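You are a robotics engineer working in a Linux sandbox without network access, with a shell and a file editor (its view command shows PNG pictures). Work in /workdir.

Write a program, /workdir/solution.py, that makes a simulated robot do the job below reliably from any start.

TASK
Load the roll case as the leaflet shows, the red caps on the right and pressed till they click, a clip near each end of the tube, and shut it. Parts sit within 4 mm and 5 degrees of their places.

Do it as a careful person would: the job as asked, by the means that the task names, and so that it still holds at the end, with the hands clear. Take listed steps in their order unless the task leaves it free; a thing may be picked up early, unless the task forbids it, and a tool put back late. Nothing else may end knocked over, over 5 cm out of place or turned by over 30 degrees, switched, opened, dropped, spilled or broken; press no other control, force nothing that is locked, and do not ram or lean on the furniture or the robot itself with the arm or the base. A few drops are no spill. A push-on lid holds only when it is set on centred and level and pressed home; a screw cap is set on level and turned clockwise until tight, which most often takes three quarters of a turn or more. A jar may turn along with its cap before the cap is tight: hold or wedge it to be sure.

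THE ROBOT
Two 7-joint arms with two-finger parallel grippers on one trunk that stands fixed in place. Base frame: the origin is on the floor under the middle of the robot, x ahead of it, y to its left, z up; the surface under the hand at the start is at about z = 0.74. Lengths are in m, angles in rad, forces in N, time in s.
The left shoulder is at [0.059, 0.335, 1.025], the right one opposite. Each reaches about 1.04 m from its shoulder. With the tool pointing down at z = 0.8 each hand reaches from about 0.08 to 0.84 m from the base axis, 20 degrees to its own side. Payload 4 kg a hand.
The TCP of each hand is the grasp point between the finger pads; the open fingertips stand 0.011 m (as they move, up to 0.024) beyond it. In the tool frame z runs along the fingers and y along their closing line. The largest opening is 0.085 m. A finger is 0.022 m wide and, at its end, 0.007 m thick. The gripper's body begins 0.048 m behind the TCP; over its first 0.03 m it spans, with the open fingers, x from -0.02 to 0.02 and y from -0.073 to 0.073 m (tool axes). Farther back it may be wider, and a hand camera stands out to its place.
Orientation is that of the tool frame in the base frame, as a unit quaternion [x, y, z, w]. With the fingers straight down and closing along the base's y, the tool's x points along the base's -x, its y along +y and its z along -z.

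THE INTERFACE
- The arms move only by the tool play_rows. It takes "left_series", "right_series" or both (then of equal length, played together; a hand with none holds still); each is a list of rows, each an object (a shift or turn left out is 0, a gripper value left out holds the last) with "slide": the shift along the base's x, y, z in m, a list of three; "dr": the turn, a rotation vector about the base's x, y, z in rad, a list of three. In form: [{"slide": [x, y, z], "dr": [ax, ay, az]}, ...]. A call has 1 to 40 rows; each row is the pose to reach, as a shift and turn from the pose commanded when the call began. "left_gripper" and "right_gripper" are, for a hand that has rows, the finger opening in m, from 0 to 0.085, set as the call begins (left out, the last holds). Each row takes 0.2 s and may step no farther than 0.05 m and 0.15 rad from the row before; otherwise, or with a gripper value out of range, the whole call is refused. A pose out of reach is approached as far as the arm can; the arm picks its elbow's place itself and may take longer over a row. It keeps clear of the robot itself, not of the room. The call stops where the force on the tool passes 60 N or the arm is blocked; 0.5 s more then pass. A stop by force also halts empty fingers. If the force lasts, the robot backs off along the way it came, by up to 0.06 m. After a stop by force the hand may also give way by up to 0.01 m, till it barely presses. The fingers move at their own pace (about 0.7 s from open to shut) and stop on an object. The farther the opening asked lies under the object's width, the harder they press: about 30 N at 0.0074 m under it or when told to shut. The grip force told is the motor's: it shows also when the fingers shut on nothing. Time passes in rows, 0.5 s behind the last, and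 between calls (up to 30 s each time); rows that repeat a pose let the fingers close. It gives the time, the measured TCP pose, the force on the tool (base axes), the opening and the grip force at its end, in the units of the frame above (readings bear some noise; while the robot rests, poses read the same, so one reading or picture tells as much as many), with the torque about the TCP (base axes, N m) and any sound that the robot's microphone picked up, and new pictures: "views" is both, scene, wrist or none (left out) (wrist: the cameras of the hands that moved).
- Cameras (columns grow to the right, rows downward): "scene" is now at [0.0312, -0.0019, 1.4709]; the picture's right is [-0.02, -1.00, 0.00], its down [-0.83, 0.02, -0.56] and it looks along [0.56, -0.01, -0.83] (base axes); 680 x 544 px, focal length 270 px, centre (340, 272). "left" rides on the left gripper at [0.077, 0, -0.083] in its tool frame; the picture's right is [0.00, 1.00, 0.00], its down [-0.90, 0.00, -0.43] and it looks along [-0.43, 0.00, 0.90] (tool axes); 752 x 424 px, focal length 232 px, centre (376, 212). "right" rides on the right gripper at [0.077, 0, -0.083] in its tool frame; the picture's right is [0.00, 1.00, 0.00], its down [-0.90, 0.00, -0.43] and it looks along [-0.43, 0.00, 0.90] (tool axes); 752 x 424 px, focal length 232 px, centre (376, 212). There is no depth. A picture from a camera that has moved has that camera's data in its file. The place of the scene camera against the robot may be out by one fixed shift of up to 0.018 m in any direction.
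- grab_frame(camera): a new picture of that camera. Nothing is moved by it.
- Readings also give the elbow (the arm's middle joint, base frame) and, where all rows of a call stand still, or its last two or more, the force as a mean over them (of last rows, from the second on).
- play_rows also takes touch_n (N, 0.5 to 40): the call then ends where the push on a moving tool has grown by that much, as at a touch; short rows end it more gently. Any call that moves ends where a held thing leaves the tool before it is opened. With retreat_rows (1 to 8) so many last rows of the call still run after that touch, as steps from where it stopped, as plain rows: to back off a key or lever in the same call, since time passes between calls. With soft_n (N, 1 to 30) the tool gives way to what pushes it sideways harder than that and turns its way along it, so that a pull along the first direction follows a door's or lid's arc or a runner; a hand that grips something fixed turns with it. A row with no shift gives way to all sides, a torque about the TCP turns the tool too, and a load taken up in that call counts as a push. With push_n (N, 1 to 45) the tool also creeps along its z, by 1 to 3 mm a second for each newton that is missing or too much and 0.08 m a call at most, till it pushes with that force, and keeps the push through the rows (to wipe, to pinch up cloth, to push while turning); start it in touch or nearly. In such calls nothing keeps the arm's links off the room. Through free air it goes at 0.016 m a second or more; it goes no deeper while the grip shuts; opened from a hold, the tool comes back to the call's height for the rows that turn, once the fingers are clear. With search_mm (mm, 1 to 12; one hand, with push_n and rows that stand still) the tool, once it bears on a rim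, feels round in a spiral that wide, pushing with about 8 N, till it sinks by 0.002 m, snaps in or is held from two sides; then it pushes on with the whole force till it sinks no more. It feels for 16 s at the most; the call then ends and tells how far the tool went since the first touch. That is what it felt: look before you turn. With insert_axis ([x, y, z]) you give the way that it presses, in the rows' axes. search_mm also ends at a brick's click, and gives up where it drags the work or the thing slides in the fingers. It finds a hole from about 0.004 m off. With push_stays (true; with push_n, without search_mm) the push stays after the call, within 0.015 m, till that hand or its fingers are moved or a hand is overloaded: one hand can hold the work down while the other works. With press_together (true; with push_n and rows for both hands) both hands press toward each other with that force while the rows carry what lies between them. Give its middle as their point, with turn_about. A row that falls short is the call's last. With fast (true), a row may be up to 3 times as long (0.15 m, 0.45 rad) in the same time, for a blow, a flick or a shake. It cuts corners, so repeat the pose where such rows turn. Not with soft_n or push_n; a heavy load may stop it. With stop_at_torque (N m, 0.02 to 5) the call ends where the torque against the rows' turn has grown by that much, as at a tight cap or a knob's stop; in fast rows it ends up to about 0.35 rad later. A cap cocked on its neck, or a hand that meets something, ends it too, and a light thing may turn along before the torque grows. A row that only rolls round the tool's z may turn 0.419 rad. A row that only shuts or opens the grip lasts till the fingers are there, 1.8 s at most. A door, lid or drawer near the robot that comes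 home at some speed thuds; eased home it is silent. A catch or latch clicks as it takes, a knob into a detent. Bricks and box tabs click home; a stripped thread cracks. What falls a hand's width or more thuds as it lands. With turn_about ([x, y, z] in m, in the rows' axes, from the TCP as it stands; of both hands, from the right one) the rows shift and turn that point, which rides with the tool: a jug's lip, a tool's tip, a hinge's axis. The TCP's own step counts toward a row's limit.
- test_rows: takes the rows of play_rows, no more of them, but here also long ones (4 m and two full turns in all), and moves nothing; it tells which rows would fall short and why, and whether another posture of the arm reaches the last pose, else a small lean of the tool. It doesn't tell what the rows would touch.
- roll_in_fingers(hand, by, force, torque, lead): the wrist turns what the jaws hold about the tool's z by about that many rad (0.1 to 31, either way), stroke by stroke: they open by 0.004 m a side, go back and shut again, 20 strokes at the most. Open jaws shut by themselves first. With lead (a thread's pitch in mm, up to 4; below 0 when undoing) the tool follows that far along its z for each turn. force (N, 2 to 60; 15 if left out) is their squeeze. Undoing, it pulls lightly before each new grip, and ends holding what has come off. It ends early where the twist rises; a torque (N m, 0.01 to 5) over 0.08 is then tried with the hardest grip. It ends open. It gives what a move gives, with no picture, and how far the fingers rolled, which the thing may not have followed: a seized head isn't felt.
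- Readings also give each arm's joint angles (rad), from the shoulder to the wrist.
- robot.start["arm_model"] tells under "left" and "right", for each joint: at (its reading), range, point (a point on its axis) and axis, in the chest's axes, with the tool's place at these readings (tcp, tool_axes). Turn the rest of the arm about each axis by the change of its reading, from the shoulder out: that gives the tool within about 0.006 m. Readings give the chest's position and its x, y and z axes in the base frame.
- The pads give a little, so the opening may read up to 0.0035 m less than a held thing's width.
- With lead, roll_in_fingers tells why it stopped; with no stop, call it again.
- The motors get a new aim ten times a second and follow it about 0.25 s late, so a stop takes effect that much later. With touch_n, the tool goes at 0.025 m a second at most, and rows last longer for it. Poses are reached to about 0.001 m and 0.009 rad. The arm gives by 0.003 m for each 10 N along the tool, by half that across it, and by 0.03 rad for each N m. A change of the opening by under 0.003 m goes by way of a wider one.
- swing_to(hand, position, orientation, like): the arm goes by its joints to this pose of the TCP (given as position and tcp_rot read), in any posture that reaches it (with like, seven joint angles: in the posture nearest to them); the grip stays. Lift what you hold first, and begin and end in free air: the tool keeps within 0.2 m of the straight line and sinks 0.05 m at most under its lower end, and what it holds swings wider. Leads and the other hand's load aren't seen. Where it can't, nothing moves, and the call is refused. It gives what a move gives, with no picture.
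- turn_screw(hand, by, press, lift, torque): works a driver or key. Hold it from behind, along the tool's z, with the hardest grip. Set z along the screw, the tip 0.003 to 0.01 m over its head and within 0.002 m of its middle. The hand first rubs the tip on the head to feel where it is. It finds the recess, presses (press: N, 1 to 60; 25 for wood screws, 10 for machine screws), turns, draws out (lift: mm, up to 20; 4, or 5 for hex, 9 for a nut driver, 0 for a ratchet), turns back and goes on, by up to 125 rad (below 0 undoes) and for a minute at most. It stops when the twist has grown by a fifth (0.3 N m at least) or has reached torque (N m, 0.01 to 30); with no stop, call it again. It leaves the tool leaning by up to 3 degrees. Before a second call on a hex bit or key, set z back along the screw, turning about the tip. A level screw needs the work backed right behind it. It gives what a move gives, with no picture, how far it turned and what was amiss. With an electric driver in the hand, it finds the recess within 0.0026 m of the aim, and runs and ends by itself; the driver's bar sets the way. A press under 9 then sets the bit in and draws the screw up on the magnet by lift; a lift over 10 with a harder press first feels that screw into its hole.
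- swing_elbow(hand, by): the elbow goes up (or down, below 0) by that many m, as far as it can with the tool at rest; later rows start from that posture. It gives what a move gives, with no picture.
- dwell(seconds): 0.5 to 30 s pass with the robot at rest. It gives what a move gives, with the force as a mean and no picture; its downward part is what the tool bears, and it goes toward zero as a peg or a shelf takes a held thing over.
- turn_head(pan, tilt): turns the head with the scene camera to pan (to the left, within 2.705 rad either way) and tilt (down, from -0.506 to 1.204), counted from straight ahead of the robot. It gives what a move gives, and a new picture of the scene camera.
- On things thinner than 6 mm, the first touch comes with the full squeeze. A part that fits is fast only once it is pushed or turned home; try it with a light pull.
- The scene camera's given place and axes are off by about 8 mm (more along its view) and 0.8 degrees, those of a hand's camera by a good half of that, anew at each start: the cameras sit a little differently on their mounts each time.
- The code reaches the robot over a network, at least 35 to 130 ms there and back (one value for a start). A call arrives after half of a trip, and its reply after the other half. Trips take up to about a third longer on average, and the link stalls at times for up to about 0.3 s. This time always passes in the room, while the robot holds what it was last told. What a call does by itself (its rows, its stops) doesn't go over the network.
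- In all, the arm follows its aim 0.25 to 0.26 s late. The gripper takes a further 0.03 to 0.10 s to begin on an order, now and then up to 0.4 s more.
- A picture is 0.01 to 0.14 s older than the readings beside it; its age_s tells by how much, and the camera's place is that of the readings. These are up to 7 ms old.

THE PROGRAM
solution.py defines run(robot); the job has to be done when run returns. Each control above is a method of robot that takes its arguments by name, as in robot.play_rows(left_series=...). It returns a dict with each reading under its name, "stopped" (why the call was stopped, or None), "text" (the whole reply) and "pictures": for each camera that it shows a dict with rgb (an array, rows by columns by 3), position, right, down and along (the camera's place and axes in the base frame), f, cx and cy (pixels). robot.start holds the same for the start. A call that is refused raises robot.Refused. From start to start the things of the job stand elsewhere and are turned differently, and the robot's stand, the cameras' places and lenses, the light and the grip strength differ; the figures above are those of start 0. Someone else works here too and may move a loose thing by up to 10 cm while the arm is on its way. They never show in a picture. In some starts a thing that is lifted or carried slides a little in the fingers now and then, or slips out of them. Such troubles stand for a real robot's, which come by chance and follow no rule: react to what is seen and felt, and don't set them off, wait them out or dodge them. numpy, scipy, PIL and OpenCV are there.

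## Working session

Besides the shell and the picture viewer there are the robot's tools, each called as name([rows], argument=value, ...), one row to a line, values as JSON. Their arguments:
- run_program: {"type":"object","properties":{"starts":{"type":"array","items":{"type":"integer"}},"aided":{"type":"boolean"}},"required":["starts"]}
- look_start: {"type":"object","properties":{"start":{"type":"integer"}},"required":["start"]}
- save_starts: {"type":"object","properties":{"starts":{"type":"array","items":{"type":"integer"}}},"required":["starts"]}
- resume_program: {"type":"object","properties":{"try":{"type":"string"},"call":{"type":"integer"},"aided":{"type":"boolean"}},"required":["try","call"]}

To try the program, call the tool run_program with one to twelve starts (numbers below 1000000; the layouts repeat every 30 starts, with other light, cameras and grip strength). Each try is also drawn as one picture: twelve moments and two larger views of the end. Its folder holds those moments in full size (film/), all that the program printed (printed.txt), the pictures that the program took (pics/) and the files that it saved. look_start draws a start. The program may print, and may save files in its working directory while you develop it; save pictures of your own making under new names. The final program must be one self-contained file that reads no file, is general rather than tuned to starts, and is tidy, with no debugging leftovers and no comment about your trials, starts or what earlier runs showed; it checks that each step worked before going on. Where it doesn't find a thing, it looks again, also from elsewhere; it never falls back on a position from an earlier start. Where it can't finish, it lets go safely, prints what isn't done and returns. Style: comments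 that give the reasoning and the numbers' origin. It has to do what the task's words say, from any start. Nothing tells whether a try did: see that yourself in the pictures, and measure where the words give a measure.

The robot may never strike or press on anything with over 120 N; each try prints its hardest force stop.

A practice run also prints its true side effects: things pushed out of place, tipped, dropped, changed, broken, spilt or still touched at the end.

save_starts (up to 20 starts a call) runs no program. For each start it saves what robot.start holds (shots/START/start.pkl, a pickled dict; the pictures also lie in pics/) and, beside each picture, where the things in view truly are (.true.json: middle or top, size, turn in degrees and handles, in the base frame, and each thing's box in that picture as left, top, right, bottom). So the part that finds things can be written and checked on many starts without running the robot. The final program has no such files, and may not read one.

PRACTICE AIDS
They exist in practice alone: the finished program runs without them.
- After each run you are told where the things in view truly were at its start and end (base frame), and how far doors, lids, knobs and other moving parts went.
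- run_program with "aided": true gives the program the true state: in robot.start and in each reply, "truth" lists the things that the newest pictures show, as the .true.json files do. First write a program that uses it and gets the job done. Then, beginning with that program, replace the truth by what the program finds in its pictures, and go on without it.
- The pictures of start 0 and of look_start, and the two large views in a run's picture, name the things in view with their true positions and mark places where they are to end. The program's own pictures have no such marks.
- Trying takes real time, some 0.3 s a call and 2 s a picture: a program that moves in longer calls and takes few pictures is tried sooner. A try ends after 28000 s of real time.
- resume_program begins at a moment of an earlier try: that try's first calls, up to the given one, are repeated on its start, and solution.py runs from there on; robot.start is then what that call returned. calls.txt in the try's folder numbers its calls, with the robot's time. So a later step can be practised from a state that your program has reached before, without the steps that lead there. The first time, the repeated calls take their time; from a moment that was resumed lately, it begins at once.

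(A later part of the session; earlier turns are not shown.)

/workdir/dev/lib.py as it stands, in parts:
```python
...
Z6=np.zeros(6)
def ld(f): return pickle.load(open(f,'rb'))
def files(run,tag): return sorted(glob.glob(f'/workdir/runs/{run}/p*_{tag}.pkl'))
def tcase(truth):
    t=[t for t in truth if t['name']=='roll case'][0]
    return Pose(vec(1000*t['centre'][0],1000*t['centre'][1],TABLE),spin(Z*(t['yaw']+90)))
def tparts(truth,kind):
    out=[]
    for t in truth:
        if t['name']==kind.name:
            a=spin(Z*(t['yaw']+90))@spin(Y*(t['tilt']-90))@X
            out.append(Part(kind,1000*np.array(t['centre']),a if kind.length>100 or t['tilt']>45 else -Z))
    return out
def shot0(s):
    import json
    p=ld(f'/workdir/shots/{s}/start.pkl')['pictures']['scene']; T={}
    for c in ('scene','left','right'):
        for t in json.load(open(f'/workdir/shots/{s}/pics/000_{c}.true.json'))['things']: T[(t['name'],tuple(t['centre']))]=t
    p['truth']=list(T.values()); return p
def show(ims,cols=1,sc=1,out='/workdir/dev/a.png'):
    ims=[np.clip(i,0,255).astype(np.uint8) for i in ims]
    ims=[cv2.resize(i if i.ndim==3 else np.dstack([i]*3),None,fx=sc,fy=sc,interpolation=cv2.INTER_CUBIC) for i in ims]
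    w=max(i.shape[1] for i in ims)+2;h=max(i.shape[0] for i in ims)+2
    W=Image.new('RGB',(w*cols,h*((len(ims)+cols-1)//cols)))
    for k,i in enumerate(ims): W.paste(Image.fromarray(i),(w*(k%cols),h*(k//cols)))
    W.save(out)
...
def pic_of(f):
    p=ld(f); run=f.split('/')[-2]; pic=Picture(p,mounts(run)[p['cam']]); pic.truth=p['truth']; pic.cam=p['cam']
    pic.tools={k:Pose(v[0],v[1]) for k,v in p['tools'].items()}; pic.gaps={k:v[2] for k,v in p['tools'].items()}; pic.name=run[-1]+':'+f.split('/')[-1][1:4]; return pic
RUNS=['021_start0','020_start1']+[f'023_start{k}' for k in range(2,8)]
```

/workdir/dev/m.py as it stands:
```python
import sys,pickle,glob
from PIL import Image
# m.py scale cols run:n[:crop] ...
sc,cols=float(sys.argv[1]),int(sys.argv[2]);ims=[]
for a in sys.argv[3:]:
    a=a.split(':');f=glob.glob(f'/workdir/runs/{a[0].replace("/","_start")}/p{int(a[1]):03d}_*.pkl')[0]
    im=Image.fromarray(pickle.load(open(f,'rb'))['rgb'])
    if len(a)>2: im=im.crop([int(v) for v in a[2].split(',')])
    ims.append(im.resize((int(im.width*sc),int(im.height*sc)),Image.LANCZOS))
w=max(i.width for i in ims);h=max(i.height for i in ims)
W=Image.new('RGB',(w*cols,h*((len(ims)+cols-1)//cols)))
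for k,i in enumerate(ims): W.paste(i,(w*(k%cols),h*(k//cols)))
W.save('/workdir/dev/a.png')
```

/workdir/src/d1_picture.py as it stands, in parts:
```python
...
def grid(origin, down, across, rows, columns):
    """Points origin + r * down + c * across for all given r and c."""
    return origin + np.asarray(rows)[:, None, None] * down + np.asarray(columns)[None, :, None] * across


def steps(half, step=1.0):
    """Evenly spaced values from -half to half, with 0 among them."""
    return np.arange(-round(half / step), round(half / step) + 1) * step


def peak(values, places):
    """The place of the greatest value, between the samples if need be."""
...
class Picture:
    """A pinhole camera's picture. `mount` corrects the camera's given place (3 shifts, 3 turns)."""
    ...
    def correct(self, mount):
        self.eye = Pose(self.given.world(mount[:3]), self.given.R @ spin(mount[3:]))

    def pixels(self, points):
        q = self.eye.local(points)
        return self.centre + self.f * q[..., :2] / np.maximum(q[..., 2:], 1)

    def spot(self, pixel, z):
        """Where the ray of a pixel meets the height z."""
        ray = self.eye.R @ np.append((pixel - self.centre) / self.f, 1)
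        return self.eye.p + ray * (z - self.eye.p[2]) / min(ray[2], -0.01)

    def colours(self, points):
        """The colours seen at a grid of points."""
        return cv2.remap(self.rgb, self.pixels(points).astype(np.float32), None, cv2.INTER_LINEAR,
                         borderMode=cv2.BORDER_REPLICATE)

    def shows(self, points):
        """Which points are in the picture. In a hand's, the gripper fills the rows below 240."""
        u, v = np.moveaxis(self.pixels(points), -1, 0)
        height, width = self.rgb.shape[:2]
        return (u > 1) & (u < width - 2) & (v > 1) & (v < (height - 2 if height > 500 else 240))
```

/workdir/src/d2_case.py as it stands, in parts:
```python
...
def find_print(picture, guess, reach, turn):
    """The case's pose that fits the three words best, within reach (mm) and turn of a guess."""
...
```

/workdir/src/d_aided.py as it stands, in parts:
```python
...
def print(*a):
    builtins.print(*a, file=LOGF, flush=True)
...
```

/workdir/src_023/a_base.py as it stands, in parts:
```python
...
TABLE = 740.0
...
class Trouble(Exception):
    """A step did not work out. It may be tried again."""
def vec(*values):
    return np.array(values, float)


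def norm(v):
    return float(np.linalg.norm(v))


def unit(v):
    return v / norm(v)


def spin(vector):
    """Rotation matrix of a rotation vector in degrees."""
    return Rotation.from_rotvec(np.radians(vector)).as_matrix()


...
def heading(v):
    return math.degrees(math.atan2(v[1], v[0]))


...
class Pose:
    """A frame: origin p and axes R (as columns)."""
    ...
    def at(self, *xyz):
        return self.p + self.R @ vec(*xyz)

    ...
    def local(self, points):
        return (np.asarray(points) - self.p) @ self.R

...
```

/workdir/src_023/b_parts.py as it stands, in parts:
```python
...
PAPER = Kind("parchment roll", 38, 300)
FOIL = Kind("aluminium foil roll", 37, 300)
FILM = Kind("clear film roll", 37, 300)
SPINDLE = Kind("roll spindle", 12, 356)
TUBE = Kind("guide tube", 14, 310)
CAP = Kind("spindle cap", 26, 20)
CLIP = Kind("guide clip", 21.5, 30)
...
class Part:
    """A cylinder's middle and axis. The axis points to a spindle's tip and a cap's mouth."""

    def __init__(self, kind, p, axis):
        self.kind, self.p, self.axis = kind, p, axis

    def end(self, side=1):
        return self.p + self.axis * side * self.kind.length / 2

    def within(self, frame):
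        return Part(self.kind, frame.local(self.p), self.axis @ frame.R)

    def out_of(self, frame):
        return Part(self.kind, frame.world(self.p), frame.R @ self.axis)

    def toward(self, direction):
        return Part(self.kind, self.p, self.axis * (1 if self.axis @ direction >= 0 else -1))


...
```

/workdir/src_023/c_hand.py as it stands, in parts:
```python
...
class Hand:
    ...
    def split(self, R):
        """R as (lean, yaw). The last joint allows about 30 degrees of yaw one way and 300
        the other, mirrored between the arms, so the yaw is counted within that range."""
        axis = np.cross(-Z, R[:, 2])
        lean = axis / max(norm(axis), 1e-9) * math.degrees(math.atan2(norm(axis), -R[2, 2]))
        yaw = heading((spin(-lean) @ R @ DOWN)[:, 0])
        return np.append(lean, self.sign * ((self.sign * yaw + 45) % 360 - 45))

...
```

View /workdir/dev/a.png

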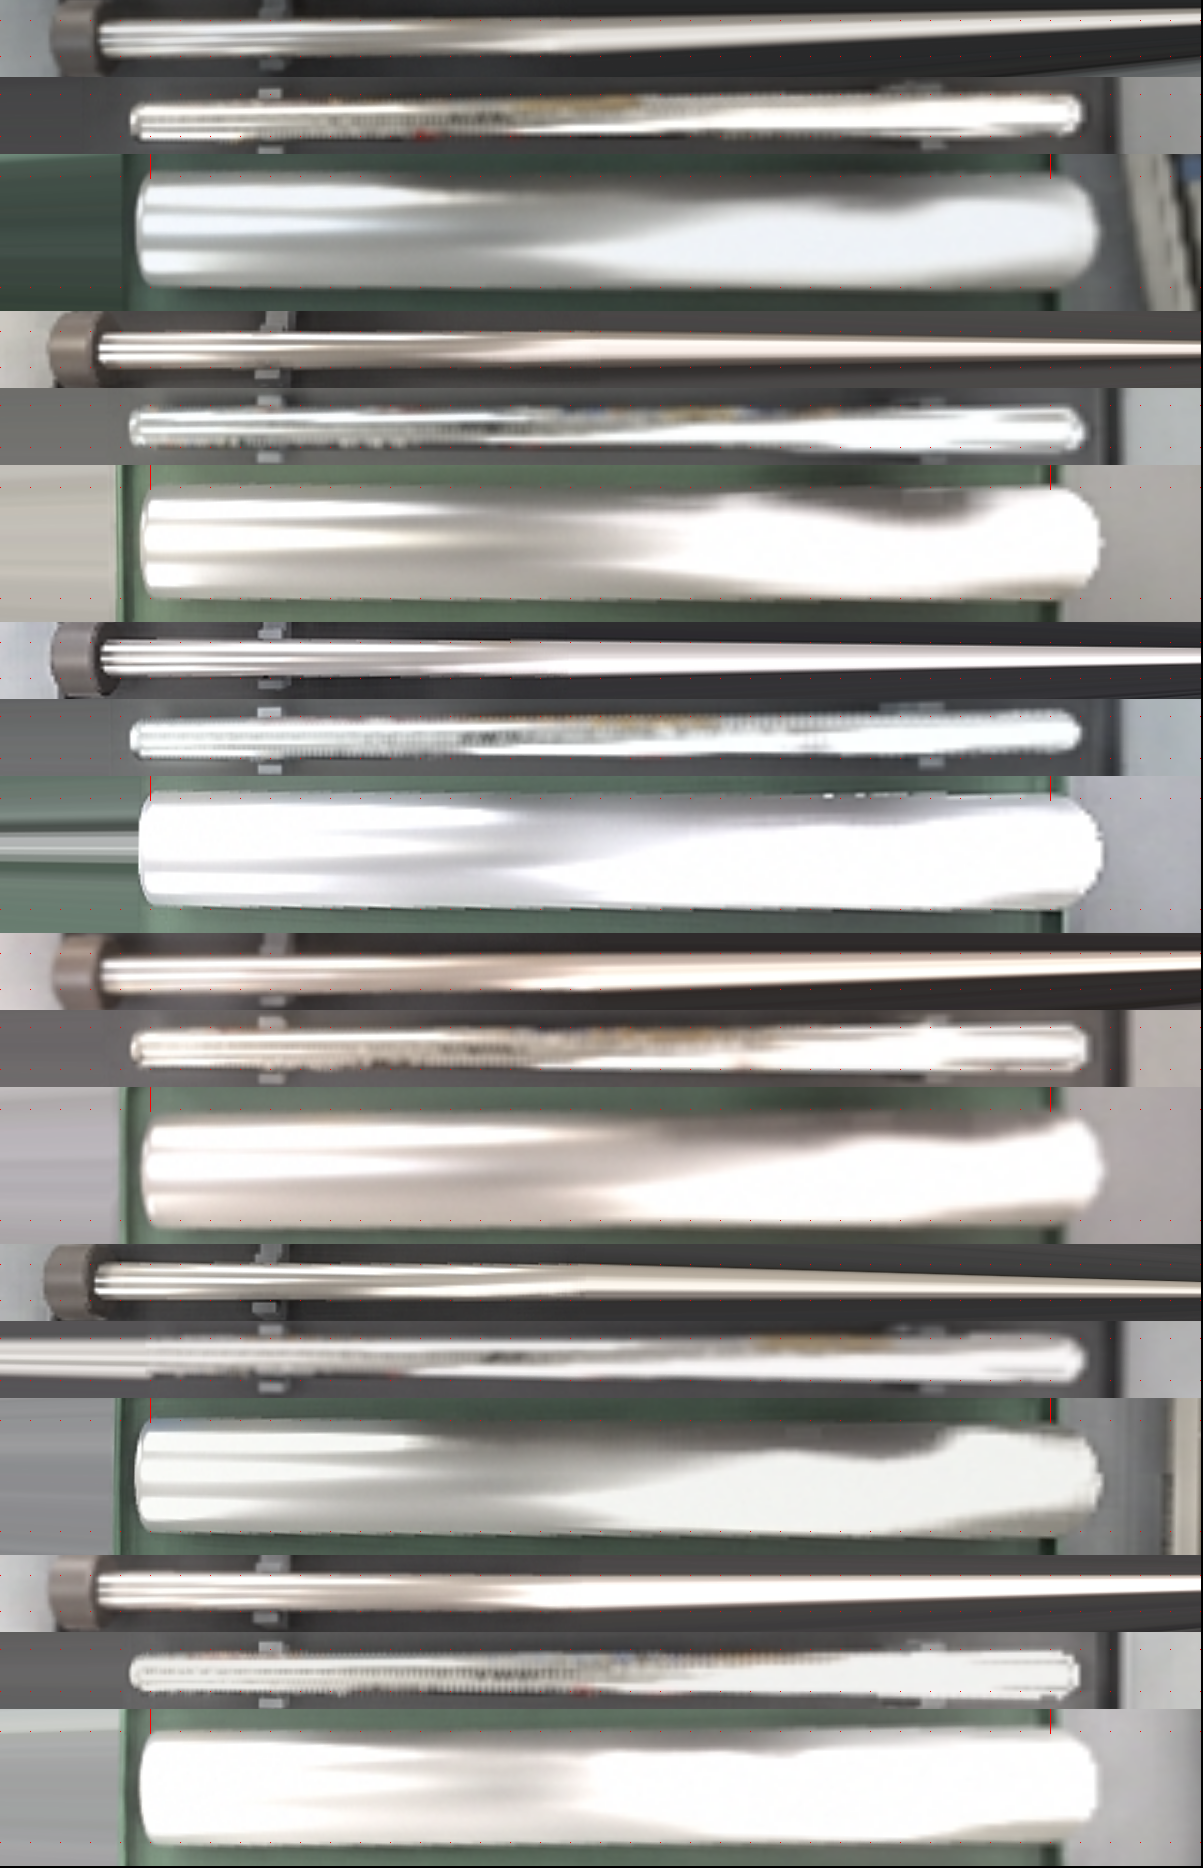

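```bash
cd /workdir; cat > src/d3_rods.py <<'EOF'


# ---------------------------------------------------------------- finding rods

def spot_rods(picture, kind, centre, reach, turn=90, toward=X):
    """Level rods of about this kind's size that are lighter than the ground on both sides,
    with their middles within reach of the centre and at its height. The clearest comes first."""
    inner, outer = round(kind.width / 6 - 1), round(kind.width / 3.2 + 2)
    ss, ts = steps(reach + 150, 5), steps(reach + 40, 2)
    peaks = []
    for angle in steps(turn, 2):
        axis = spin(Z * angle) @ toward
        points = grid(centre, axis, np.cross(Z, axis), ss, ts)
        red = cv2.blur(picture.colours(points)[..., 0], (3, 1))     # both trays are darkest in red
        on = np.minimum(np.roll(red, inner, 1), np.roll(red, -inner, 1))
        beside = np.maximum(np.roll(red, outer, 1), np.roll(red, -outer, 1))
        ridge = np.maximum(1 - beside / (on + 1), -0.2) * picture.shows(points)
        score = cv2.blur(ridge, (1, round(kind.length / 10) * 2 - 1)) * (np.hypot(*np.ix_(ss, ts)) < reach)
        for i, j in np.argwhere((score > 0.15) & (score == cv2.dilate(score, np.ones((41, 9))))):
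            peaks.append(Part(kind, points[i, j], axis, score[i, j]))
    rods = []
    for rod in sorted(peaks, key=lambda rod: -rod.score):
        if all(norm(np.cross(rod.p - other.p, other.axis)) > kind.width + 12 or norm(rod.p - other.p) > 250
               for other in rods):
            rods.append(rod)
    return rods


def facing(picture, rod):
    """Unit vectors square to a rod: toward the camera, and across the line of sight."""
    side = unit(np.cross(rod.axis, rod.p - picture.eye.p))
    return np.cross(rod.axis, side), side


def fit_sides(picture, rod, plane, span, reach):
    """The rod, shifted and turned within a plane (given by its normal) till both of its
    outlines lie on edges. Only the stretch `span` along it is looked at."""
    front, side = facing(picture, rod)
    radius = rod.kind.width / 2
    half = round(2 * radius / math.sqrt(1 - (radius / ((picture.eye.p - rod.p) @ front)) ** 2))
    ss, ts = np.arange(*span, 2.0), steps(half / 2 + reach + 3, 0.5)
    points = grid(rod.p, rod.axis, side, ss, ts)
    slope = cv2.GaussianBlur(np.gradient(picture.colours(points), axis=1), (0, 0), 1, sigmaY=1.5)
    # The root lets a faint edge all along count for more than a bright gleam here and there.
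    edge = np.sqrt(np.minimum(np.linalg.norm(slope, axis=2), 30)) * picture.shows(points)
    pair = np.sqrt(edge[:, :-2 * half] * edge[:, 2 * half:])
    seen = pair[:, pair.shape[1] // 2] > 0
    if seen.sum() < 15:
        raise Trouble(f"the {rod.kind.name} is not in sight")
    ss, pair, shifts = ss[seen], pair[seen], steps(reach, 0.5)
    share = np.linspace(0, 1, len(ss))
    columns = 2 * (shifts[:, None, None] * (1 - share) + shifts[None, :, None] * share + reach + 3)
    fit = ndimage.map_coordinates(pair, np.broadcast_arrays(np.arange(len(ss)), columns), order=1).mean(2)
    i, j = np.unravel_index(fit.argmax(), fit.shape)
    ends = []
    for s, t in ((ss[0], peak(fit[:, j], shifts)), (ss[-1], peak(fit[i], shifts))):
        ray = rod.p + rod.axis * s + side * t - picture.eye.p
        ends.append(picture.eye.p + ray * ((rod.p - picture.eye.p) @ plane) / (ray @ plane))
    axis = unit(ends[1] - ends[0])
    return Part(rod.kind, ends[0] - axis * ss[0], axis, fit[i, j])


def skin(picture, rod, ss, arc):
    """Points on the rod's surface within `arc` degrees of the line that faces the camera."""
    front, side = facing(picture, rod)
    angles = np.radians(steps(arc, 10))
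    ring = rod.kind.width / 2 * (np.outer(np.cos(angles), front) + np.outer(np.sin(angles), side))
    return rod.p + np.outer(ss, rod.axis)[:, None] + ring


def fit_ends(picture, rod, marks, reach):
    """The rod, shifted along itself till edges cross it at the marks (mm from its middle)."""
    shifts, fits = steps(reach, 0.5), []
    for mark in marks:
        points = skin(picture, rod, mark + shifts, 40)
        step = np.gradient(picture.colours(points).mean(1), axis=0) * picture.shows(points).all(1)[:, None]
        fits.append(np.sqrt(np.linalg.norm(ndimage.gaussian_filter1d(step, 2, axis=0), axis=1)))
    joint = np.prod([ndimage.maximum_filter1d(fit, 7) + fit / 10 for fit in fits], axis=0)
    near = abs(shifts - shifts[joint.argmax()]) <= 3
    shift = np.mean([peak(fit[near], shifts[near]) for fit in fits])
    rod.each = [peak(fit[near], shifts[near]) for fit in fits]
    return Part(rod.kind, rod.p + rod.axis * shift, rod.axis, min(fit[near].max() for fit in fits))
EOF
python - <<'EOF'
s=open('/workdir/src/b_parts.py').read()
s=s.replace('''    """A cylinder's middle and axis. The axis points to a spindle's tip and a cap's mouth."""

    def __init__(self, kind, p, axis):
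        self.kind, self.p, self.axis = kind, p, axis
''','''    """A cylinder's middle and axis. The axis points to a spindle's tip and a cap's mouth.
    The score tells how clearly it was seen."""

    def __init__(self, kind, p, axis, score=0.0):
        self.kind, self.p, self.axis, self.score = kind, p, axis, score
''')
open('/workdir/src/b_parts.py','w').write(s)
EOF
cat > dev/t3.py <<'EOF'
exec(open('/workdir/dev/lib.py').read())
rng=np.random.default_rng(0); R={}
for run in RUNS:
  for f in files(run,'rodtop')+files(run,'rodside'):
    pic=pic_of(f); tool=pic.tools[pic.cam]
    T=[q for k in (PAPER,FOIL,FILM,SPINDLE,TUBE) for q in tparts(pic.truth,k) if q.p[2]<770 and abs(tool.local(q.p)[1])<150]
    for rod in T:
        rod=rod.toward(X); sp=rod.kind is SPINDLE
        if sp and pic.cam=='right': continue
        g=Part(rod.kind,rod.p+vec(rng.uniform(-10,10),rng.uniform(-2,2),0),spin(Z*rng.uniform(-1,1))@rod.axis)
        try: a=fit_sides(pic,g,Z,(-135,135),6)
        except Trouble as e: print(pic.name,e); continue
        b=fit_ends(pic,a,(-164,) if sp else (-rod.kind.length/2,rod.kind.length/2),20)
        d=b.p-rod.p+(b.axis-rod.axis)*(-148 if sp else 0)
        R.setdefault(rod.kind.name,[]).append([d@rod.axis,d@np.cross(Z,rod.axis),heading(b.axis)-heading(rod.axis),a.score,b.score,np.ptp(a.each)*np.sign(a.each[-1]-a.each[0])])
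        if abs(d).max()>2.5: print(pic.name,f[-11:-4],rod.kind.name,np.array(R[rod.kind.name][-1]))
for k,v in R.items(): v=np.array(v); print(k,len(v),'\n  mean',np.median(v,0),'std',v.std(0),'\n  min',v.min(0),'max',v.max(0))
EOF
python dev/t3.py
```

```text
0:014 _rodtop parchment roll [-17.54  -1.52   0.31   4.73   0.     0.  ]
0:014 _rodtop aluminium foil roll [-29.53  -2.08   0.27   4.9    0.     0.  ]
0:014 _rodtop clear film roll [-17.83  -1.26   0.32   5.44   0.     0.  ]
0:020 _rodtop guide tube [-23.66  -2.22   0.5    5.21   0.    -2.46]
0:028 _rodtop aluminium foil roll [-27.2   -0.99   0.05   4.09   0.     0.  ]
0:028 _rodtop clear film roll [-17.99  -0.16   0.23   5.44   0.     0.  ]
0:034 _rodtop guide tube [-16.02  -1.81   0.42   4.94   0.     0.  ]
0:042 _rodtop clear film roll [-19.93  -0.56   0.16   5.46   0.     0.  ]
0:048 _rodtop guide tube [-17.04  -1.5    0.65   4.77   0.    -3.  ]
0:013 rodside parchment roll [-12.53  -1.1    0.27   5.01   0.     0.  ]
0:013 rodside clear film roll [-28.16  -0.61   0.53   5.36   0.     0.  ]
0:027 rodside aluminium foil roll [-14.47  -0.67   0.25   3.94   0.     0.  ]
0:027 rodside clear film roll [-22.12  -0.17   0.21   5.44   0.     0.  ]
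0:033 rodside roll spindle [-0.57 -2.68  0.65  5.22  5.42  0.  ]
0:041 rodside clear film roll [-27.63  -0.1    0.33   5.48   0.     0.  ]
0:047 rodside guide tube [-21.21  -2.31   0.32   5.26   0.    -0.9 ]
1:014 _rodtop parchment roll [-9.56  0.19 -0.42  4.57  0.   -3.  ]
1:014 _rodtop aluminium foil roll [-19.83   0.54  -0.77   4.73   0.     0.  ]
1:014 _rodtop clear film roll [-21.64   0.34  -0.45   5.42   0.     0.  ]
1:020 _rodtop guide tube [-25.67  -0.82   0.33   5.14   0.    -3.  ]
1:028 _rodtop aluminium foil roll [-12.05   0.4   -0.29   3.9    0.    -3.  ]
1:028 _rodtop clear film roll [-12.37   0.15  -0.41   5.11   0.    -3.  ]
1:034 _rodtop guide tube [-28.87  -1.06  -0.1    5.     0.    -3.  ]
1:042 _rodtop clear film roll [-13.39   0.01  -0.5    5.45   0.    -3.  ]
1:048 _rodtop guide tube [-22.16  -5.78  -0.47   4.82   0.    -3.  ]
1:071 _rodtop guide tube [-18.89  -1.33   0.7    4.64   0.     0.  ]
1:013 rodside parchment roll [-10.74  -0.11  -0.37   4.7    0.    -3.  ]
1:013 rodside clear film roll [-24.16  -0.02  -0.59   5.13   0.     0.  ]
1:027 rodside aluminium foil roll [-9.27  0.53 -0.27  3.86  0.   -3.  ]
1:027 rodside clear film roll [-18.09   0.05  -0.46   5.42   0.     0.  ]
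1:033 rodside guide tube [-30.63  -0.93   0.04   3.8    0.     0.  ]
1:041 rodside clear film roll [-15.37   0.28  -0.47   5.46   0.    -3.  ]
1:047 rodside guide tube [-27.53  -0.38  -0.22   4.05   0.    -3.  ]
1:070 rodside guide tube [-19.83  -1.66   0.57   4.68   0.     0.  ]
2:014 _rodtop parchment roll [-23.81  -0.32   0.24   4.59   0.     0.  ]
2:014 _rodtop aluminium foil roll [-12.47  -0.51  -0.12   4.72   0.     0.  ]
2:014 _rodtop clear film roll [-10.17  -0.32   0.19   5.32   0.     0.  ]
2:021 _rodtop guide tube [-16.91  -2.03  -0.09   4.16   0.    -0.34]
2:030 _rodtop aluminium foil roll [-22.12  -0.62   0.1    3.73   0.     0.  ]
2:030 _rodtop clear film roll [-18.43  -0.72   0.06   5.3    0.     0.  ]
2:037 _rodtop guide tube [-10.65  -2.42  -0.34   4.65   0.     0.  ]
2:046 _rodtop clear film roll [-26.3  -0.9   0.2   5.4   0.    0. ]
2:053 _rodtop guide tube [-28.57  -1.91  -0.36   4.9    0.     0.  ]
2:080 _rodtop guide tube [-26.47   0.28  -0.84   4.6    0.     0.  ]
2:013 rodside parchment roll [-15.45  -0.35   0.3    4.57   0.     0.  ]
2:013 rodside clear film roll [-12.45  -0.42   0.26   4.91   0.     0.  ]
2:029 rodside aluminium foil roll [-17.39  -0.14  -0.11   3.75   0.     0.  ]
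2:029 rodside clear film roll [-16.52  -0.58   0.3    5.35   0.     0.  ]
2:045 rodside clear film roll [-13.74   0.91   0.2    5.39   0.     0.  ]
2:052 rodside guide tube [-20.53  -1.87  -0.26   4.48   0.     0.  ]
2:079 rodside guide tube [-15.26   0.23  -0.83   4.77   0.    -3.  ]
3:013 _rodtop parchment roll [-11.8   -0.08   0.06   4.85   0.    -3.  ]
3:013 _rodtop aluminium foil roll [-8.66  0.39 -0.08  4.68  0.   -3.  ]
3:013 _rodtop clear film roll [-21.74  -0.18   0.1    5.44   0.     0.  ]
3:020 _rodtop guide tube [-26.78  -2.26  -0.15   4.94   0.    -3.  ]
3:029 _rodtop aluminium foil roll [-13.64   0.22   0.52   3.85   0.    -3.  ]
3:029 _rodtop clear film roll [-15.92  -0.55   0.07   5.4    0.     0.  ]
3:036 _rodtop guide tube [-11.55  -0.44  -0.41   5.16   0.     0.  ]
3:045 _rodtop clear film roll [-15.98  -0.33   0.1    5.47   0.     0.  ]
3:052 _rodtop guide tube [-26.77  -1.19  -0.73   4.96   0.    -3.  ]
3:084 _rodtop guide tube [-21.58   0.     0.23   3.85   0.     0.  ]
3:012 rodside parchment roll [-9.8   0.39  0.14  5.14  0.   -3.  ]
3:012 rodside clear film roll [-10.72   0.36   0.15   5.32   0.    -3.  ]
3:028 rodside aluminium foil roll [-14.93   1.02   0.63   4.03   0.     0.  ]
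3:028 rodside clear film roll [-27.44   0.47  -0.04   5.43   0.     0.  ]
3:035 rodside guide tube [-15.94   0.59  -0.56   3.5    0.     0.  ]
3:044 rodside clear film roll [-16.51   0.42   0.17   5.46   0.     0.  ]
3:051 rodside guide tube [-28.02   0.06  -0.52   3.72   0.     0.  ]
3:083 rodside guide tube [-14.17  -0.85   0.36   4.46   0.     0.  ]
4:014 _rodtop parchment roll [-18.99  -0.34   0.3    5.31   0.     0.  ]
4:014 _rodtop aluminium foil roll [-15.8   -1.72   0.23   5.48   0.     0.  ]
4:014 _rodtop clear film roll [-28.59  -0.56   0.2    5.48   0.     0.  ]
4:021 _rodtop guide tube [-10.77  -1.8    0.05   4.51   0.    -3.  ]
4:030 _rodtop aluminium foil roll [-13.56  -1.58  -0.02   4.77   0.     0.  ]
4:030 _rodtop clear film roll [-24.89  -0.45   0.15   5.4    0.     0.  ]
4:037 _rodtop guide tube [-24.2   -1.7    0.21   4.4    0.    -3.  ]
4:046 _rodtop clear film roll [-15.61  -0.32   0.22   5.47   0.     0.  ]
4:053 _rodtop guide tube [-25.78  -3.79  -0.11   4.     0.    -3.  ]
4:080 _rodtop guide tube [-11.46  -0.54  -0.23   4.96   0.    -3.  ]
4:013 rodside parchment roll [-20.64  -0.36   0.33   5.47   0.     0.  ]
4:013 rodside clear film roll [-13.26  -0.35   0.36   5.48   0.     0.  ]
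4:029 rodside aluminium foil roll [-22.09  -1.33   0.33   4.8    0.     0.  ]
4:029 rodside clear film roll [-28.22  -0.19   0.13   5.47   0.     0.  ]
4:045 rodside clear film roll [-15.64  -0.48   0.21   5.48   0.     0.  ]
4:052 rodside guide tube [-12.72  -2.61  -0.3    5.03   0.     0.  ]
4:079 rodside guide tube [-19.58  -0.23  -0.37   5.08   0.     0.  ]
5:014 _rodtop parchment roll [-26.6    1.04  -0.27   4.58   0.     0.  ]
5:014 _rodtop aluminium foil roll [-16.66   1.58  -0.46   4.92   0.     0.  ]
5:014 _rodtop clear film roll [-17.37   1.28  -0.31   5.3    0.     0.  ]
5:021 _rodtop guide tube [-24.6    0.44  -0.21   5.12   0.    -3.  ]
5:030 _rodtop aluminium foil roll [-19.45   1.76  -0.06   4.2    0.     0.  ]
5:030 _rodtop clear film roll [-20.45   1.02  -0.18   5.39   0.     0.  ]
5:037 _rodtop guide tube [-11.28  -0.2   -0.58   5.09   0.     0.  ]
5:046 _rodtop clear film roll [-11.08   0.66  -0.29   5.44   0.    -3.  ]
5:053 _rodtop guide tube [-16.85  -0.21  -0.12   5.05   0.    -2.19]
5:085 _rodtop guide tube [-19.88  -0.17   0.09   4.66   0.     0.  ]
5:013 rodside parchment roll [-28.46   1.23  -0.27   4.79   0.     0.  ]
5:013 rodside clear film roll [-28.46   1.37  -0.3    5.01   0.     0.  ]
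5:029 rodside aluminium foil roll [-22.77   2.06  -0.68   4.39   0.     0.  ]
5:029 rodside clear film roll [-18.83   1.09  -0.38   5.44   0.     0.  ]
5:045 rodside clear film roll [-22.21   1.33  -0.31   5.45   0.     0.  ]
5:052 rodside guide tube [-12.14  -0.08  -0.4    5.     0.    -1.29]
5:084 rodside guide tube [-29.7   -0.12  -0.08   4.96   0.     0.  ]
6:014 _rodtop parchment roll [-9.06  0.34  0.28  5.07  0.   -3.  ]
6:014 _rodtop aluminium foil roll [-17.78   0.44   0.05   4.98   0.     0.  ]
6:014 _rodtop clear film roll [-16.84   0.25   0.21   5.46   0.     0.  ]
6:021 _rodtop guide tube [-13.99  -0.1    0.49   5.04   0.    -3.  ]
6:030 _rodtop aluminium foil roll [-15.67   0.46   0.39   3.83   0.     0.  ]
6:030 _rodtop clear film roll [-12.88   0.7    0.38   5.44   0.    -3.  ]
6:037 _rodtop guide tube [-12.83  -0.63   0.1    5.09   0.     0.  ]
6:046 _rodtop clear film roll [-18.14   0.08   0.24   5.46   0.     0.  ]
6:053 _rodtop guide tube [-11.91   0.66   0.32   4.71   0.    -0.93]
6:080 _rodtop guide tube [-23.6   -0.77   0.37   4.8    0.     0.  ]
6:013 rodside parchment roll [-24.84   0.5    0.32   5.23   0.     0.  ]
6:013 rodside clear film roll [-16.48   0.87   0.24   5.42   0.     0.  ]
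6:029 rodside aluminium foil roll [-26.93   0.74   0.59   3.99   0.     0.  ]
6:029 rodside clear film roll [-22.51   0.71   0.29   5.46   0.     0.  ]
6:045 rodside clear film roll [-17.76   1.02   0.39   5.48   0.     0.  ]
6:052 rodside guide tube [-15.5   -4.52  -0.7    4.91   0.     0.  ]
6:079 rodside guide tube [-28.23  -0.39   0.51   4.82   0.     0.  ]
7:014 _rodtop parchment roll [-20.46  -1.18  -0.16   5.06   0.     0.  ]
7:014 _rodtop aluminium foil roll [-14.91  -1.57  -0.06   5.11   0.     0.  ]
7:014 _rodtop clear film roll [-23.82  -1.26  -0.16   5.42   0.     0.  ]
7:021 _rodtop guide tube [-25.07   0.01   0.37   5.13   0.    -3.  ]
7:030 _rodtop aluminium foil roll [-27.62  -0.4   -0.26   4.43   0.     0.  ]
7:030 _rodtop clear film roll [-22.31  -0.24  -0.3    5.48   0.     0.  ]
7:037 _rodtop guide tube [-14.94  -0.79   0.36   4.63   0.     0.  ]
7:046 _rodtop clear film roll [-22.76  -0.95  -0.27   5.47   0.     0.  ]
7:053 _rodtop guide tube [-24.85  -0.88   0.44   4.44   0.    -3.  ]
7:080 _rodtop guide tube [-19.48   0.76   0.11   4.84   0.     0.  ]
7:013 rodside parchment roll [-14.97  -0.58  -0.08   5.06   0.     0.  ]
7:013 rodside clear film roll [-13.79  -0.92   0.1    5.17   0.     0.  ]
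7:029 rodside aluminium foil roll [-20.68  -0.49   0.08   4.42   0.     0.  ]
7:029 rodside clear film roll [-12.91  -0.62  -0.1    5.47   0.     0.  ]
7:036 rodside guide tube [-20.81  -0.98   0.57   4.33   0.     0.  ]
7:045 rodside clear film roll [-22.48  -0.31   0.07   5.47   0.     0.  ]
7:052 rodside guide tube [-11.61  -2.47   0.26   4.06   0.     0.  ]
7:079 rodside guide tube [-29.33   0.27  -0.16   5.02   0.     0.  ]
parchment roll 16 
  mean [-16.5   -0.22   0.19   4.93   0.     0.  ] std [6.24 0.73 0.27 0.28 0.   1.39] 
  min [-28.46  -1.52  -0.42   4.57   0.    -3.  ] max [-9.06  1.23  0.33  5.47  0.    0.  ]
aluminium foil roll 24 
  mean [-17.03   0.04   0.01   4.41   0.     0.  ] std [5.66 1.1  0.36 0.49 0.   1.12] 
  min [-29.53  -2.08  -0.77   3.73   0.    -3.  ] max [-8.66  2.06  0.63  5.48  0.    0.  ]
clear film roll 48 
  mean [-18.04  -0.16   0.14   5.44   0.     0.  ] std [5.2  0.68 0.29 0.12 0.   0.99] 
  min [-28.59  -1.26  -0.59   4.91   0.    -3.  ] max [-10.17   1.37   0.53   5.48   0.     0.  ]
roll spindle 89 
  mean [ 0.05 -0.44 -0.01  5.19  5.46  0.  ] std [0.63 0.95 0.38 0.39 0.43 0.  ] 
  min [-1.73 -2.68 -0.75  3.74  4.4   0.  ] max [1.57 1.23 0.8  5.48 6.46 0.  ]
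guide tube 49 
  mean [-19.88  -0.82  -0.08   4.82   0.     0.  ] std [6.15 1.31 0.41 0.43 0.   1.39] 
  min [-30.63  -5.78  -0.84   3.5    0.    -3.  ] max [-10.65   0.76   0.7    5.26   0.     0.  ]
```

```bash
cd /workdir; cat > dev/t4.py <<'EOF'
exec(open('/workdir/dev/lib.py').read())
ims=[]
def rim(part):
    u=unit(np.cross(part.axis,Y if abs(part.axis[1])<.7 else X)); v=np.cross(part.axis,u); a=np.radians(np.arange(0,360,15))
    ring=part.kind.width/2*(np.outer(np.cos(a),u)+np.outer(np.sin(a),v))
    return np.vstack([part.end(1)+ring,part.end(-1)+ring])
for run in RUNS[2:]:
  for kind,side in ((CAP,'right'),(CLIP,'left')):
    F=files(run,side+'_fit')[:2]+[f for f in files(run,side+'_hover') if f>files(run,side+'_fit')[0]][:2] if files(run,side+'_fit') else []
    for f in F:
        pic=pic_of(f); tool=pic.tools[pic.cam]
        q=min(tparts(pic.truth,kind),key=lambda q:norm(q.p-tool.p)); c=pic.pixels(q.p).round().astype(int)
        im=cv2.getRectSubPix(pic.rgb,(61,61),tuple(map(float,c))); im=cv2.resize(im,None,fx=3,fy=3,interpolation=cv2.INTER_CUBIC)
        for u,v in (pic.pixels(rim(q))-c+30)*3+1:
            if 0<=u<182 and 0<=v<182: im[int(round(v)),int(round(u))]=(0,255,0)
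        ims.append(im)
show(ims,8)
EOF
python dev/t4.py
```

```text
(no output)
```

View /workdir/dev/a.png

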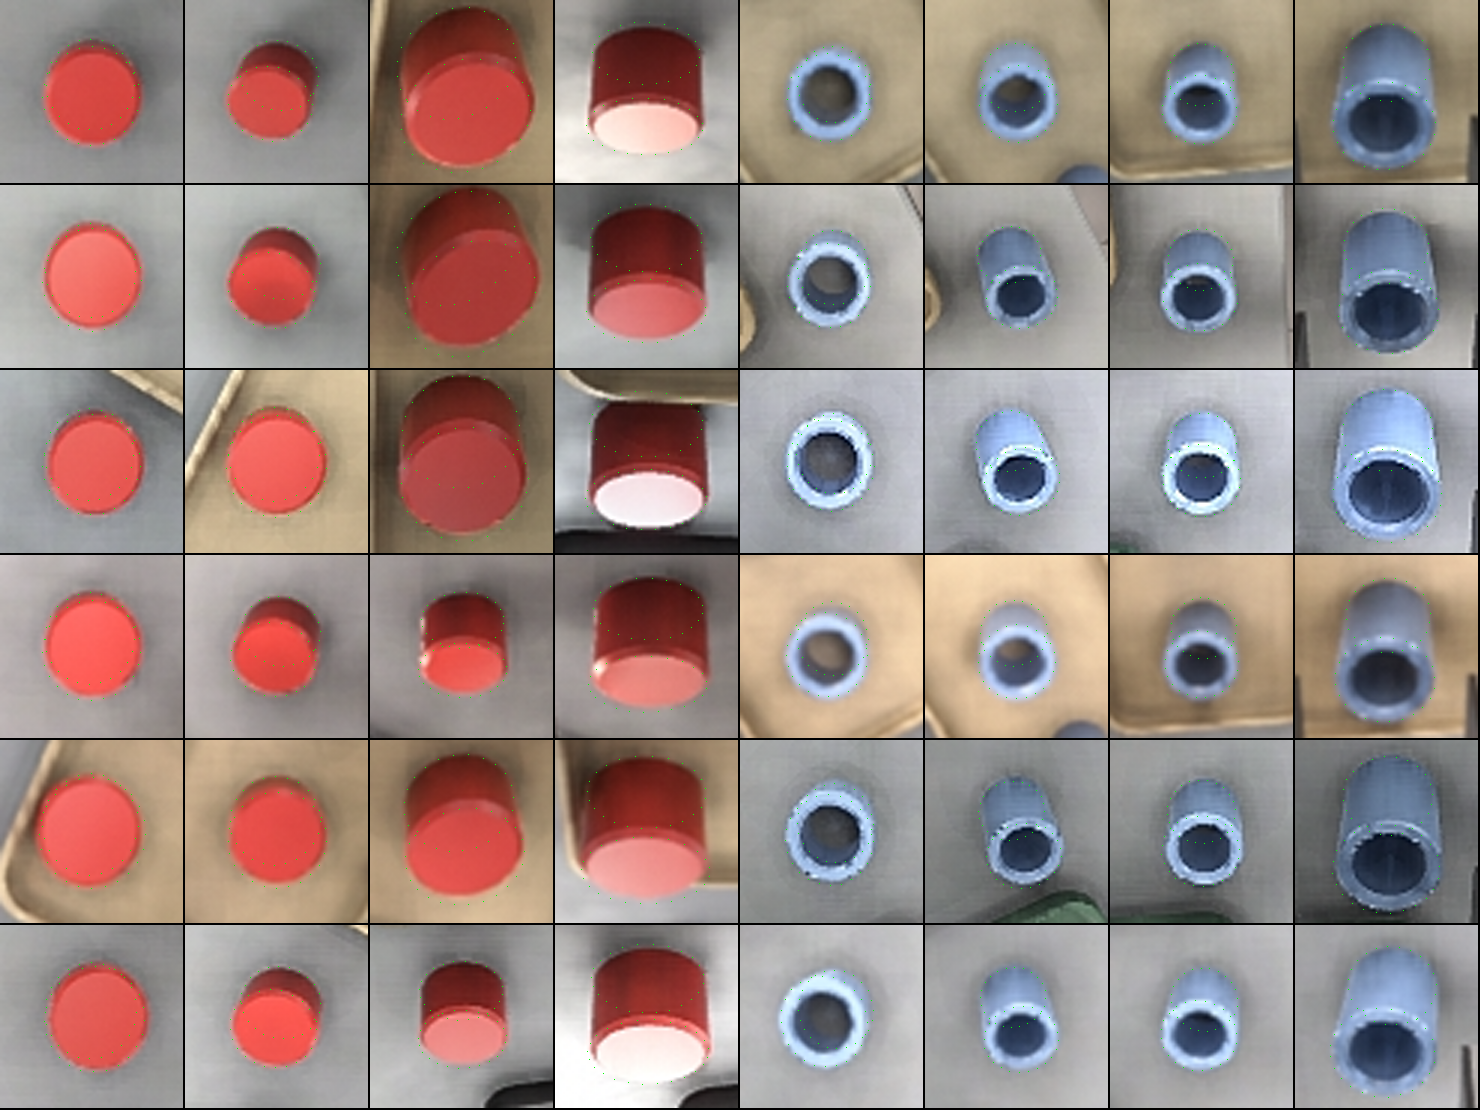

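```bash
cd /workdir; cat > src/d4_fittings.py <<'EOF'


# ---------------------------------------------------------------- finding caps and clips

def tint(kind, rgb):
    """How red (for a cap) or blue (for a clip) a colour is, whatever its brightness.
    Counting blue with red keeps out the tan of the parchment and of the fittings' tray."""
    red, green, blue = np.moveaxis(rgb, -1, 0)
    return (red + blue - 2 * green if kind is CAP else 3 * (blue - red)) / (red + green + blue + 90)


def spot_fittings(picture, kind, centre, reach):
    """Small patches of this kind's colour on the level of the centre, the clearest first."""
    points = grid(centre, X, Y, steps(reach, 2), steps(reach, 2))
    colour, seen = tint(kind, picture.colours(points)), picture.shows(points)
    colour = cv2.GaussianBlur(colour, (0, 0), 2.5 if kind is CLIP else 2)
    ground = np.maximum(cv2.morphologyEx(colour, cv2.MORPH_OPEN, np.ones((25, 25))), np.median(colour[seen]))
    score = (colour - ground) * seen
    parts = []
    for i, j in np.argwhere((score > 0.06) & (score == cv2.dilate(score, np.ones((11, 11))))):
        near = np.s_[max(i - 8, 0):i + 9, max(j - 8, 0):j + 9]
        parts.append(Part(kind, points[near][score[near] > score[i, j] / 2].mean(0), -Z, score[i, j]))
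    return sorted(parts, key=lambda part: -part.score)
EOF
cat > dev/t5.py <<'EOF'
exec(open('/workdir/dev/lib.py').read())
G=Pose(vec(530,0,TABLE),np.eye(3))
def test(p,name):
    t=tcase(p['truth']); pic=Picture(p,Z6); c=find_print(pic,G,240,30); pic.correct(np.r_[(t.p-c.p)@pic.given.R,0,0,0]); out=[]
    for kind in (CAP,CLIP):
        T=tparts(p['truth'],kind); o=[];x=[]
        R=[r for r in spot_fittings(pic,kind,vec(450,0,755),550) if 150<r.p[0]<650]
        for r in R[:6]:
            d=min([norm((r.p-q.p)[:2]) for q in T]+[99])
            if d<25: o.append(f"{r.score:.2f}({d:.0f})")
            else: x.append(f"X{r.score:.2f}@{r.p[0]:.0f},{r.p[1]:.0f}")
        out+=[len(T),*o,*x[:2],'|']
    print(name,*out)
for s in range(0,30): test(shot0(s),s)
for f in files('024_*','scene_survey'): test(ld(f),f[23:25])
EOF
time python dev/t5.py
```

```text
0 3 0.29(2) 0.26(4) 0.26(2) | 2 0.33(5) 0.32(5) |
1 3 0.31(9) 0.30(6) 0.29(5) | 2 0.39(8) 0.30(5) X0.07@299,223 X0.07@289,184 |
2 3 0.30(6) 0.29(9) 0.28(4) | 2 0.29(3) 0.27(2) X0.06@384,254 X0.06@365,254 |
3 3 0.31(5) 0.31(4) 0.30(4) | 2 0.34(3) 0.33(4) X0.08@336,165 X0.08@620,-530 |
4 3 0.29(1) 0.29(2) 0.29(2) | 2 0.34(1) 0.29(5) X0.06@557,-352 X0.06@559,-401 |
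5 3 0.30(3) 0.30(1) 0.29(1) | 2 0.31(6) 0.28(7) |
6 3 0.30(6) 0.30(4) 0.29(5) | 2 0.37(1) 0.31(5) |
7 3 0.30(2) 0.30(1) 0.29(1) | 2 0.33(2) 0.31(5) X0.06@336,159 |
8 3 0.30(13) 0.27(8) 0.26(8) | 2 0.35(7) 0.28(3) |
9 3 0.30(4) 0.30(5) 0.30(5) | 2 0.32(3) 0.29(5) X0.13@300,261 X0.12@296,329 |
10 3 0.32(4) 0.31(3) 0.30(2) | 2 0.35(3) 0.32(2) X0.10@218,328 X0.09@642,485 |
11 3 0.30(4) 0.29(2) 0.29(0) | 2 0.40(4) 0.36(5) |
12 3 0.31(9) 0.30(5) 0.29(5) | 2 0.45(2) 0.38(2) |
13 3 0.31(10) 0.30(6) 0.29(8) | 2 0.34(9) 0.33(3) |
14 3 0.33(6) 0.33(6) 0.32(10) | 2 0.37(6) 0.34(3) X0.06@558,241 X0.06@528,243 |
15 3 0.30(6) 0.29(5) 0.28(6) X0.07@435,-548 | 2 0.42(6) 0.37(3) |
16 3 0.30(6) 0.25(6) 0.25(5) X0.09@467,-546 X0.08@500,-542 | 2 0.34(6) 0.32(7) |
17 3 0.31(4) 0.30(4) 0.30(4) | 2 0.36(4) 0.34(6) X0.08@472,203 X0.07@404,270 |
18 3 0.31(5) 0.29(3) 0.28(3) | 2 0.38(8) 0.37(7) |
19 3 0.31(5) 0.30(4) 0.30(4) | 2 0.38(2) 0.33(4) X0.08@534,193 X0.08@502,193 |
20 3 0.30(6) 0.29(5) 0.29(4) | 2 0.35(4) 0.26(4) |
21 3 0.32(3) 0.31(2) 0.31(4) X0.08@352,-538 X0.08@321,-544 | 2 0.42(4) 0.38(6) X0.12@269,369 X0.10@267,436 |
22 3 0.33(4) 0.32(4) 0.32(3) | 2 0.39(3) 0.32(6) X0.08@588,-325 X0.08@470,-432 |
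23 3 0.30(1) 0.30(2) 0.30(4) | 2 0.40(2) 0.26(2) |
24 3 0.29(8) 0.29(9) 0.28(8) | 2 0.41(6) 0.41(4) X0.06@532,272 |
25 3 0.32(5) 0.31(4) 0.31(4) | 2 0.35(3) 0.35(3) X0.07@252,244 X0.07@252,262 |
26 3 0.31(2) 0.30(2) 0.30(3) | 2 0.41(2) 0.35(5) X0.07@383,293 |
27 3 0.32(2) 0.31(2) 0.31(2) | 2 0.30(5) 0.30(3) |
28 3 0.31(4) 0.31(5) 0.30(4) | 2 0.35(6) 0.35(5) X0.06@334,310 |
29 3 0.30(2) 0.29(1) 0.28(1) | 2 0.41(2) 0.24(3) |
38 3 0.31(9) 0.30(5) 0.29(4) | 2 0.37(7) 0.35(4) X0.07@625,187 X0.07@579,186 |
39 3 0.29(2) 0.29(0) 0.29(1) | 2 0.34(1) 0.29(4) |
40 3 0.31(4) 0.29(4) 0.28(3) | 2 0.24(1) 0.22(2) |
41 3 0.34(10) 0.34(9) 0.32(6) | 2 0.41(6) 0.26(2) |
42 3 0.28(3) 0.26(2) 0.25(1) | 2 0.38(5) 0.36(2) X0.06@564,266 |
43 3 0.30(9) 0.28(5) 0.28(8) | 2 0.33(8) 0.32(3) |
44 3 0.30(3) 0.30(3) 0.29(3) | 2 0.36(7) 0.34(11) X0.07@617,238 X0.06@427,306 |
45 3 0.31(10) 0.30(8) 0.29(10) X0.09@428,-547 | 2 0.40(6) 0.33(3) |
real	0m15.644s
user	0m15.450s
sys	0m1.294s
```

```bash
cd /workdir; cat >> src/d4_fittings.py <<'EOF'


def outline(picture, part):
    """48 pixels spread evenly round a part's silhouette, and the outward directions there."""
    front, side = facing(picture, part)
    angles = np.radians(np.arange(0, 360, 10))
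    ring = part.kind.width / 2 * (np.outer(np.cos(angles), front) + np.outer(np.sin(angles), side))
    hull = cv2.convexHull(picture.pixels([part.end(1) + ring, part.end(-1) + ring]).reshape(-1, 2).astype(np.float32))
    hull = np.vstack([hull[:, 0], hull[0]])
    run = np.append(0, np.cumsum(np.hypot(*np.diff(hull, axis=0).T)))
    pixels = np.column_stack([np.interp(np.arange(48) / 48 * run[-1], run, c) for c in hull.T])
    along = np.roll(pixels, -1, 0) - np.roll(pixels, 1, 0)
    return pixels, along[:, ::-1] * (1, -1) / np.hypot(*along.T)[:, None]


def match_outline(picture, part, reach):
    """Slide a part's silhouette over the picture, by up to reach (mm), to where it has edges all
    round and the part's colour within. Gives the ray to its middle, and how well it fits there."""
    pixels, outward = outline(picture, part)
    shifts = steps(reach * picture.f / picture.eye.local(part.p)[2], 0.5)
    slides = grid(0, vec(1, 0), vec(0, 1), shifts, shifts).reshape(-1, 1, 2)
    inner, outer = (cv2.remap(picture.rgb, (pixels + slides + outward * d).astype(np.float32), None, cv2.INTER_LINEAR)
                    for d in (-1.2, 1.2))
    edge = np.sqrt(np.minimum(np.linalg.norm(inner - outer, axis=2), 90)) / 10
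    fit = (edge + np.clip(tint(part.kind, inner) - tint(part.kind, outer), -0.2, 0.2) * 2).mean(1).reshape(len(shifts), -1)
    i, j = np.unravel_index(fit.argmax(), fit.shape)
    pixel = picture.pixels(part.p) + (peak(fit[:, j], shifts), peak(fit[i], shifts))
    return unit(picture.spot(pixel, part.p[2]) - picture.eye.p), fit[i, j]


def fit_fitting(pictures, part, reach):
    """The part moved to where the rays of several pictures meet; with one, at the same height."""
    for limit in (reach, 3):
        rays, fits = zip(*(match_outline(picture, part, limit) for picture in pictures))
        off_ray = [np.eye(3) - np.outer(ray, ray) for ray in rays]
        level = np.outer(Z, Z) * 1e-3
        p = np.linalg.solve(sum(off_ray) + level, sum(m @ q.eye.p for m, q in zip(off_ray, pictures)) + level @ part.p)
        part = Part(part.kind, p, part.axis, min(fits))
    return part
EOF
cat > dev/t6.py <<'EOF'
exec(open('/workdir/dev/lib.py').read())
rng=np.random.default_rng(0);R={}
for run in RUNS:
  for kind,side in ((CAP,'right'),(CLIP,'left')):
    F=files(run,side+'_fit')
    for f1,f2 in zip(F[::2],F[1::2]):
        P=[pic_of(f1),pic_of(f2)]; tool=P[1].tools[side]
        q=min(tparts(P[1].truth,kind),key=lambda q:norm(q.p-tool.p))
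        g=Part(kind,q.p+vec(*rng.uniform(-3,3,2),0),-Z); g.p[2]=TABLE+kind.length/2+2
        a=fit_fitting(P,g,6)
        ly=max(fit_fitting(P,Part(kind,vec(*g.p[:2],TABLE+kind.width/2+2),spin(Z*y)@X),6).score for y in range(0,180,30))
        R.setdefault(kind.name,[]).append([*(a.p-q.p),a.score,ly,a.score-ly])
        n=int(f2.split('/')[-1][1:4])
        for k,h in enumerate(glob.glob(f'/workdir/runs/{run}/p{n+1:03d}_*hover.pkl')+glob.glob(f'/workdir/runs/{run}/p{n+2:03d}_*hover.pkl')):
            H=pic_of(h); q2=min(tparts(H.truth,kind),key=lambda u:norm(q.p-u.p))
            b=fit_fitting([H],a,5)
            R.setdefault(kind.name+(' hover%d'%k if norm(q2.p-q.p)<3 else ' moved'),[]).append([*(b.p-a.p),b.score])
for k,v in R.items(): v=np.array(v); print(k,len(v),'\n  mean',np.median(v,0),'std',v.std(0),'\n  min',v.min(0),'max',v.max(0))
EOF
time python dev/t6.py
```

```text
spindle cap 25 
  mean [ 0.19  0.54 -0.3   1.19  0.89  0.31] std [0.36 0.73 1.42 0.04 0.04 0.06] 
  min [-1.03 -1.21 -3.61  1.09  0.84  0.16] max [0.92 1.93 2.77 1.26 0.98 0.38]
spindle cap hover0 25 
  mean [-0.06 -0.04  0.    1.11] std [0.61 0.97 0.   0.07] 
  min [-0.9  -1.91 -0.    0.9 ] max [2.07 1.83 0.   1.21]
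guide clip 15 
  mean [ 0.02 -0.45  0.1   1.12  0.74  0.42] std [0.56 0.54 0.9  0.06 0.06 0.05] 
  min [-1.41 -0.85 -1.49  1.05  0.59  0.34] max [0.64 0.8  1.76 1.24 0.8  0.5 ]
guide clip hover0 12 
  mean [-0.09  0.35  0.    1.17] std [0.28 0.25 0.   0.05] 
  min [-0.44  0.01 -0.    1.12] max [0.72 0.82 0.   1.28]
spindle cap hover1 18 
  mean [ 0.27 -0.07 -0.    0.97] std [0.67 1.14 0.   0.1 ] 
  min [-1.18 -3.2  -0.    0.78] max [1.81 1.7  0.   1.15]
guide clip hover1 11 
  mean [-0.22  0.23  0.    1.18] std [0.28 0.37 0.   0.08] 
  min [-0.6  -0.39 -0.    1.  ] max [0.32 0.86 0.   1.31]
spindle cap moved 2 
  mean [-4.15 -1.91 -0.    0.48] std [2.1  2.46 0.   0.03] 
  min [-6.25 -4.38 -0.    0.45] max [-2.05  0.55 -0.    0.52]
real	0m5.756s
user	0m5.616s
sys	0m0.272s
```

```bash
cd /workdir; ls runs/023_start{4,5,7}/*t_held.pkl | sed 's/.*start//;s/_.*//' | tr '\n' ' '; python dev/m.py 0.66 3 023/3:39:0,0,752,300 023/3:55:0,0,752,300 023/3:32:0,0,752,300 023/3:92:0,0,752,300 023/3:100:0,0,752,300 023/3:103:0,0,752,300 023/5:24:0,0,752,300 023/6:24:0,0,752,300 023/7:40:0,0,752,300 023/3:64 023/3:94 023/3:105
```

```text
4/p017 4/p024 4/p033 4/p040 4/p049 4/p056 4/p088 4/p096 4/p099 5/p017 5/p024 5/p033 5/p040 5/p049 5/p056 5/p093 5/p101 5/p104 7/p017 7/p024 7/p033 7/p040 7/p049 7/p056 7/p088 7/p096 7/p099 
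```

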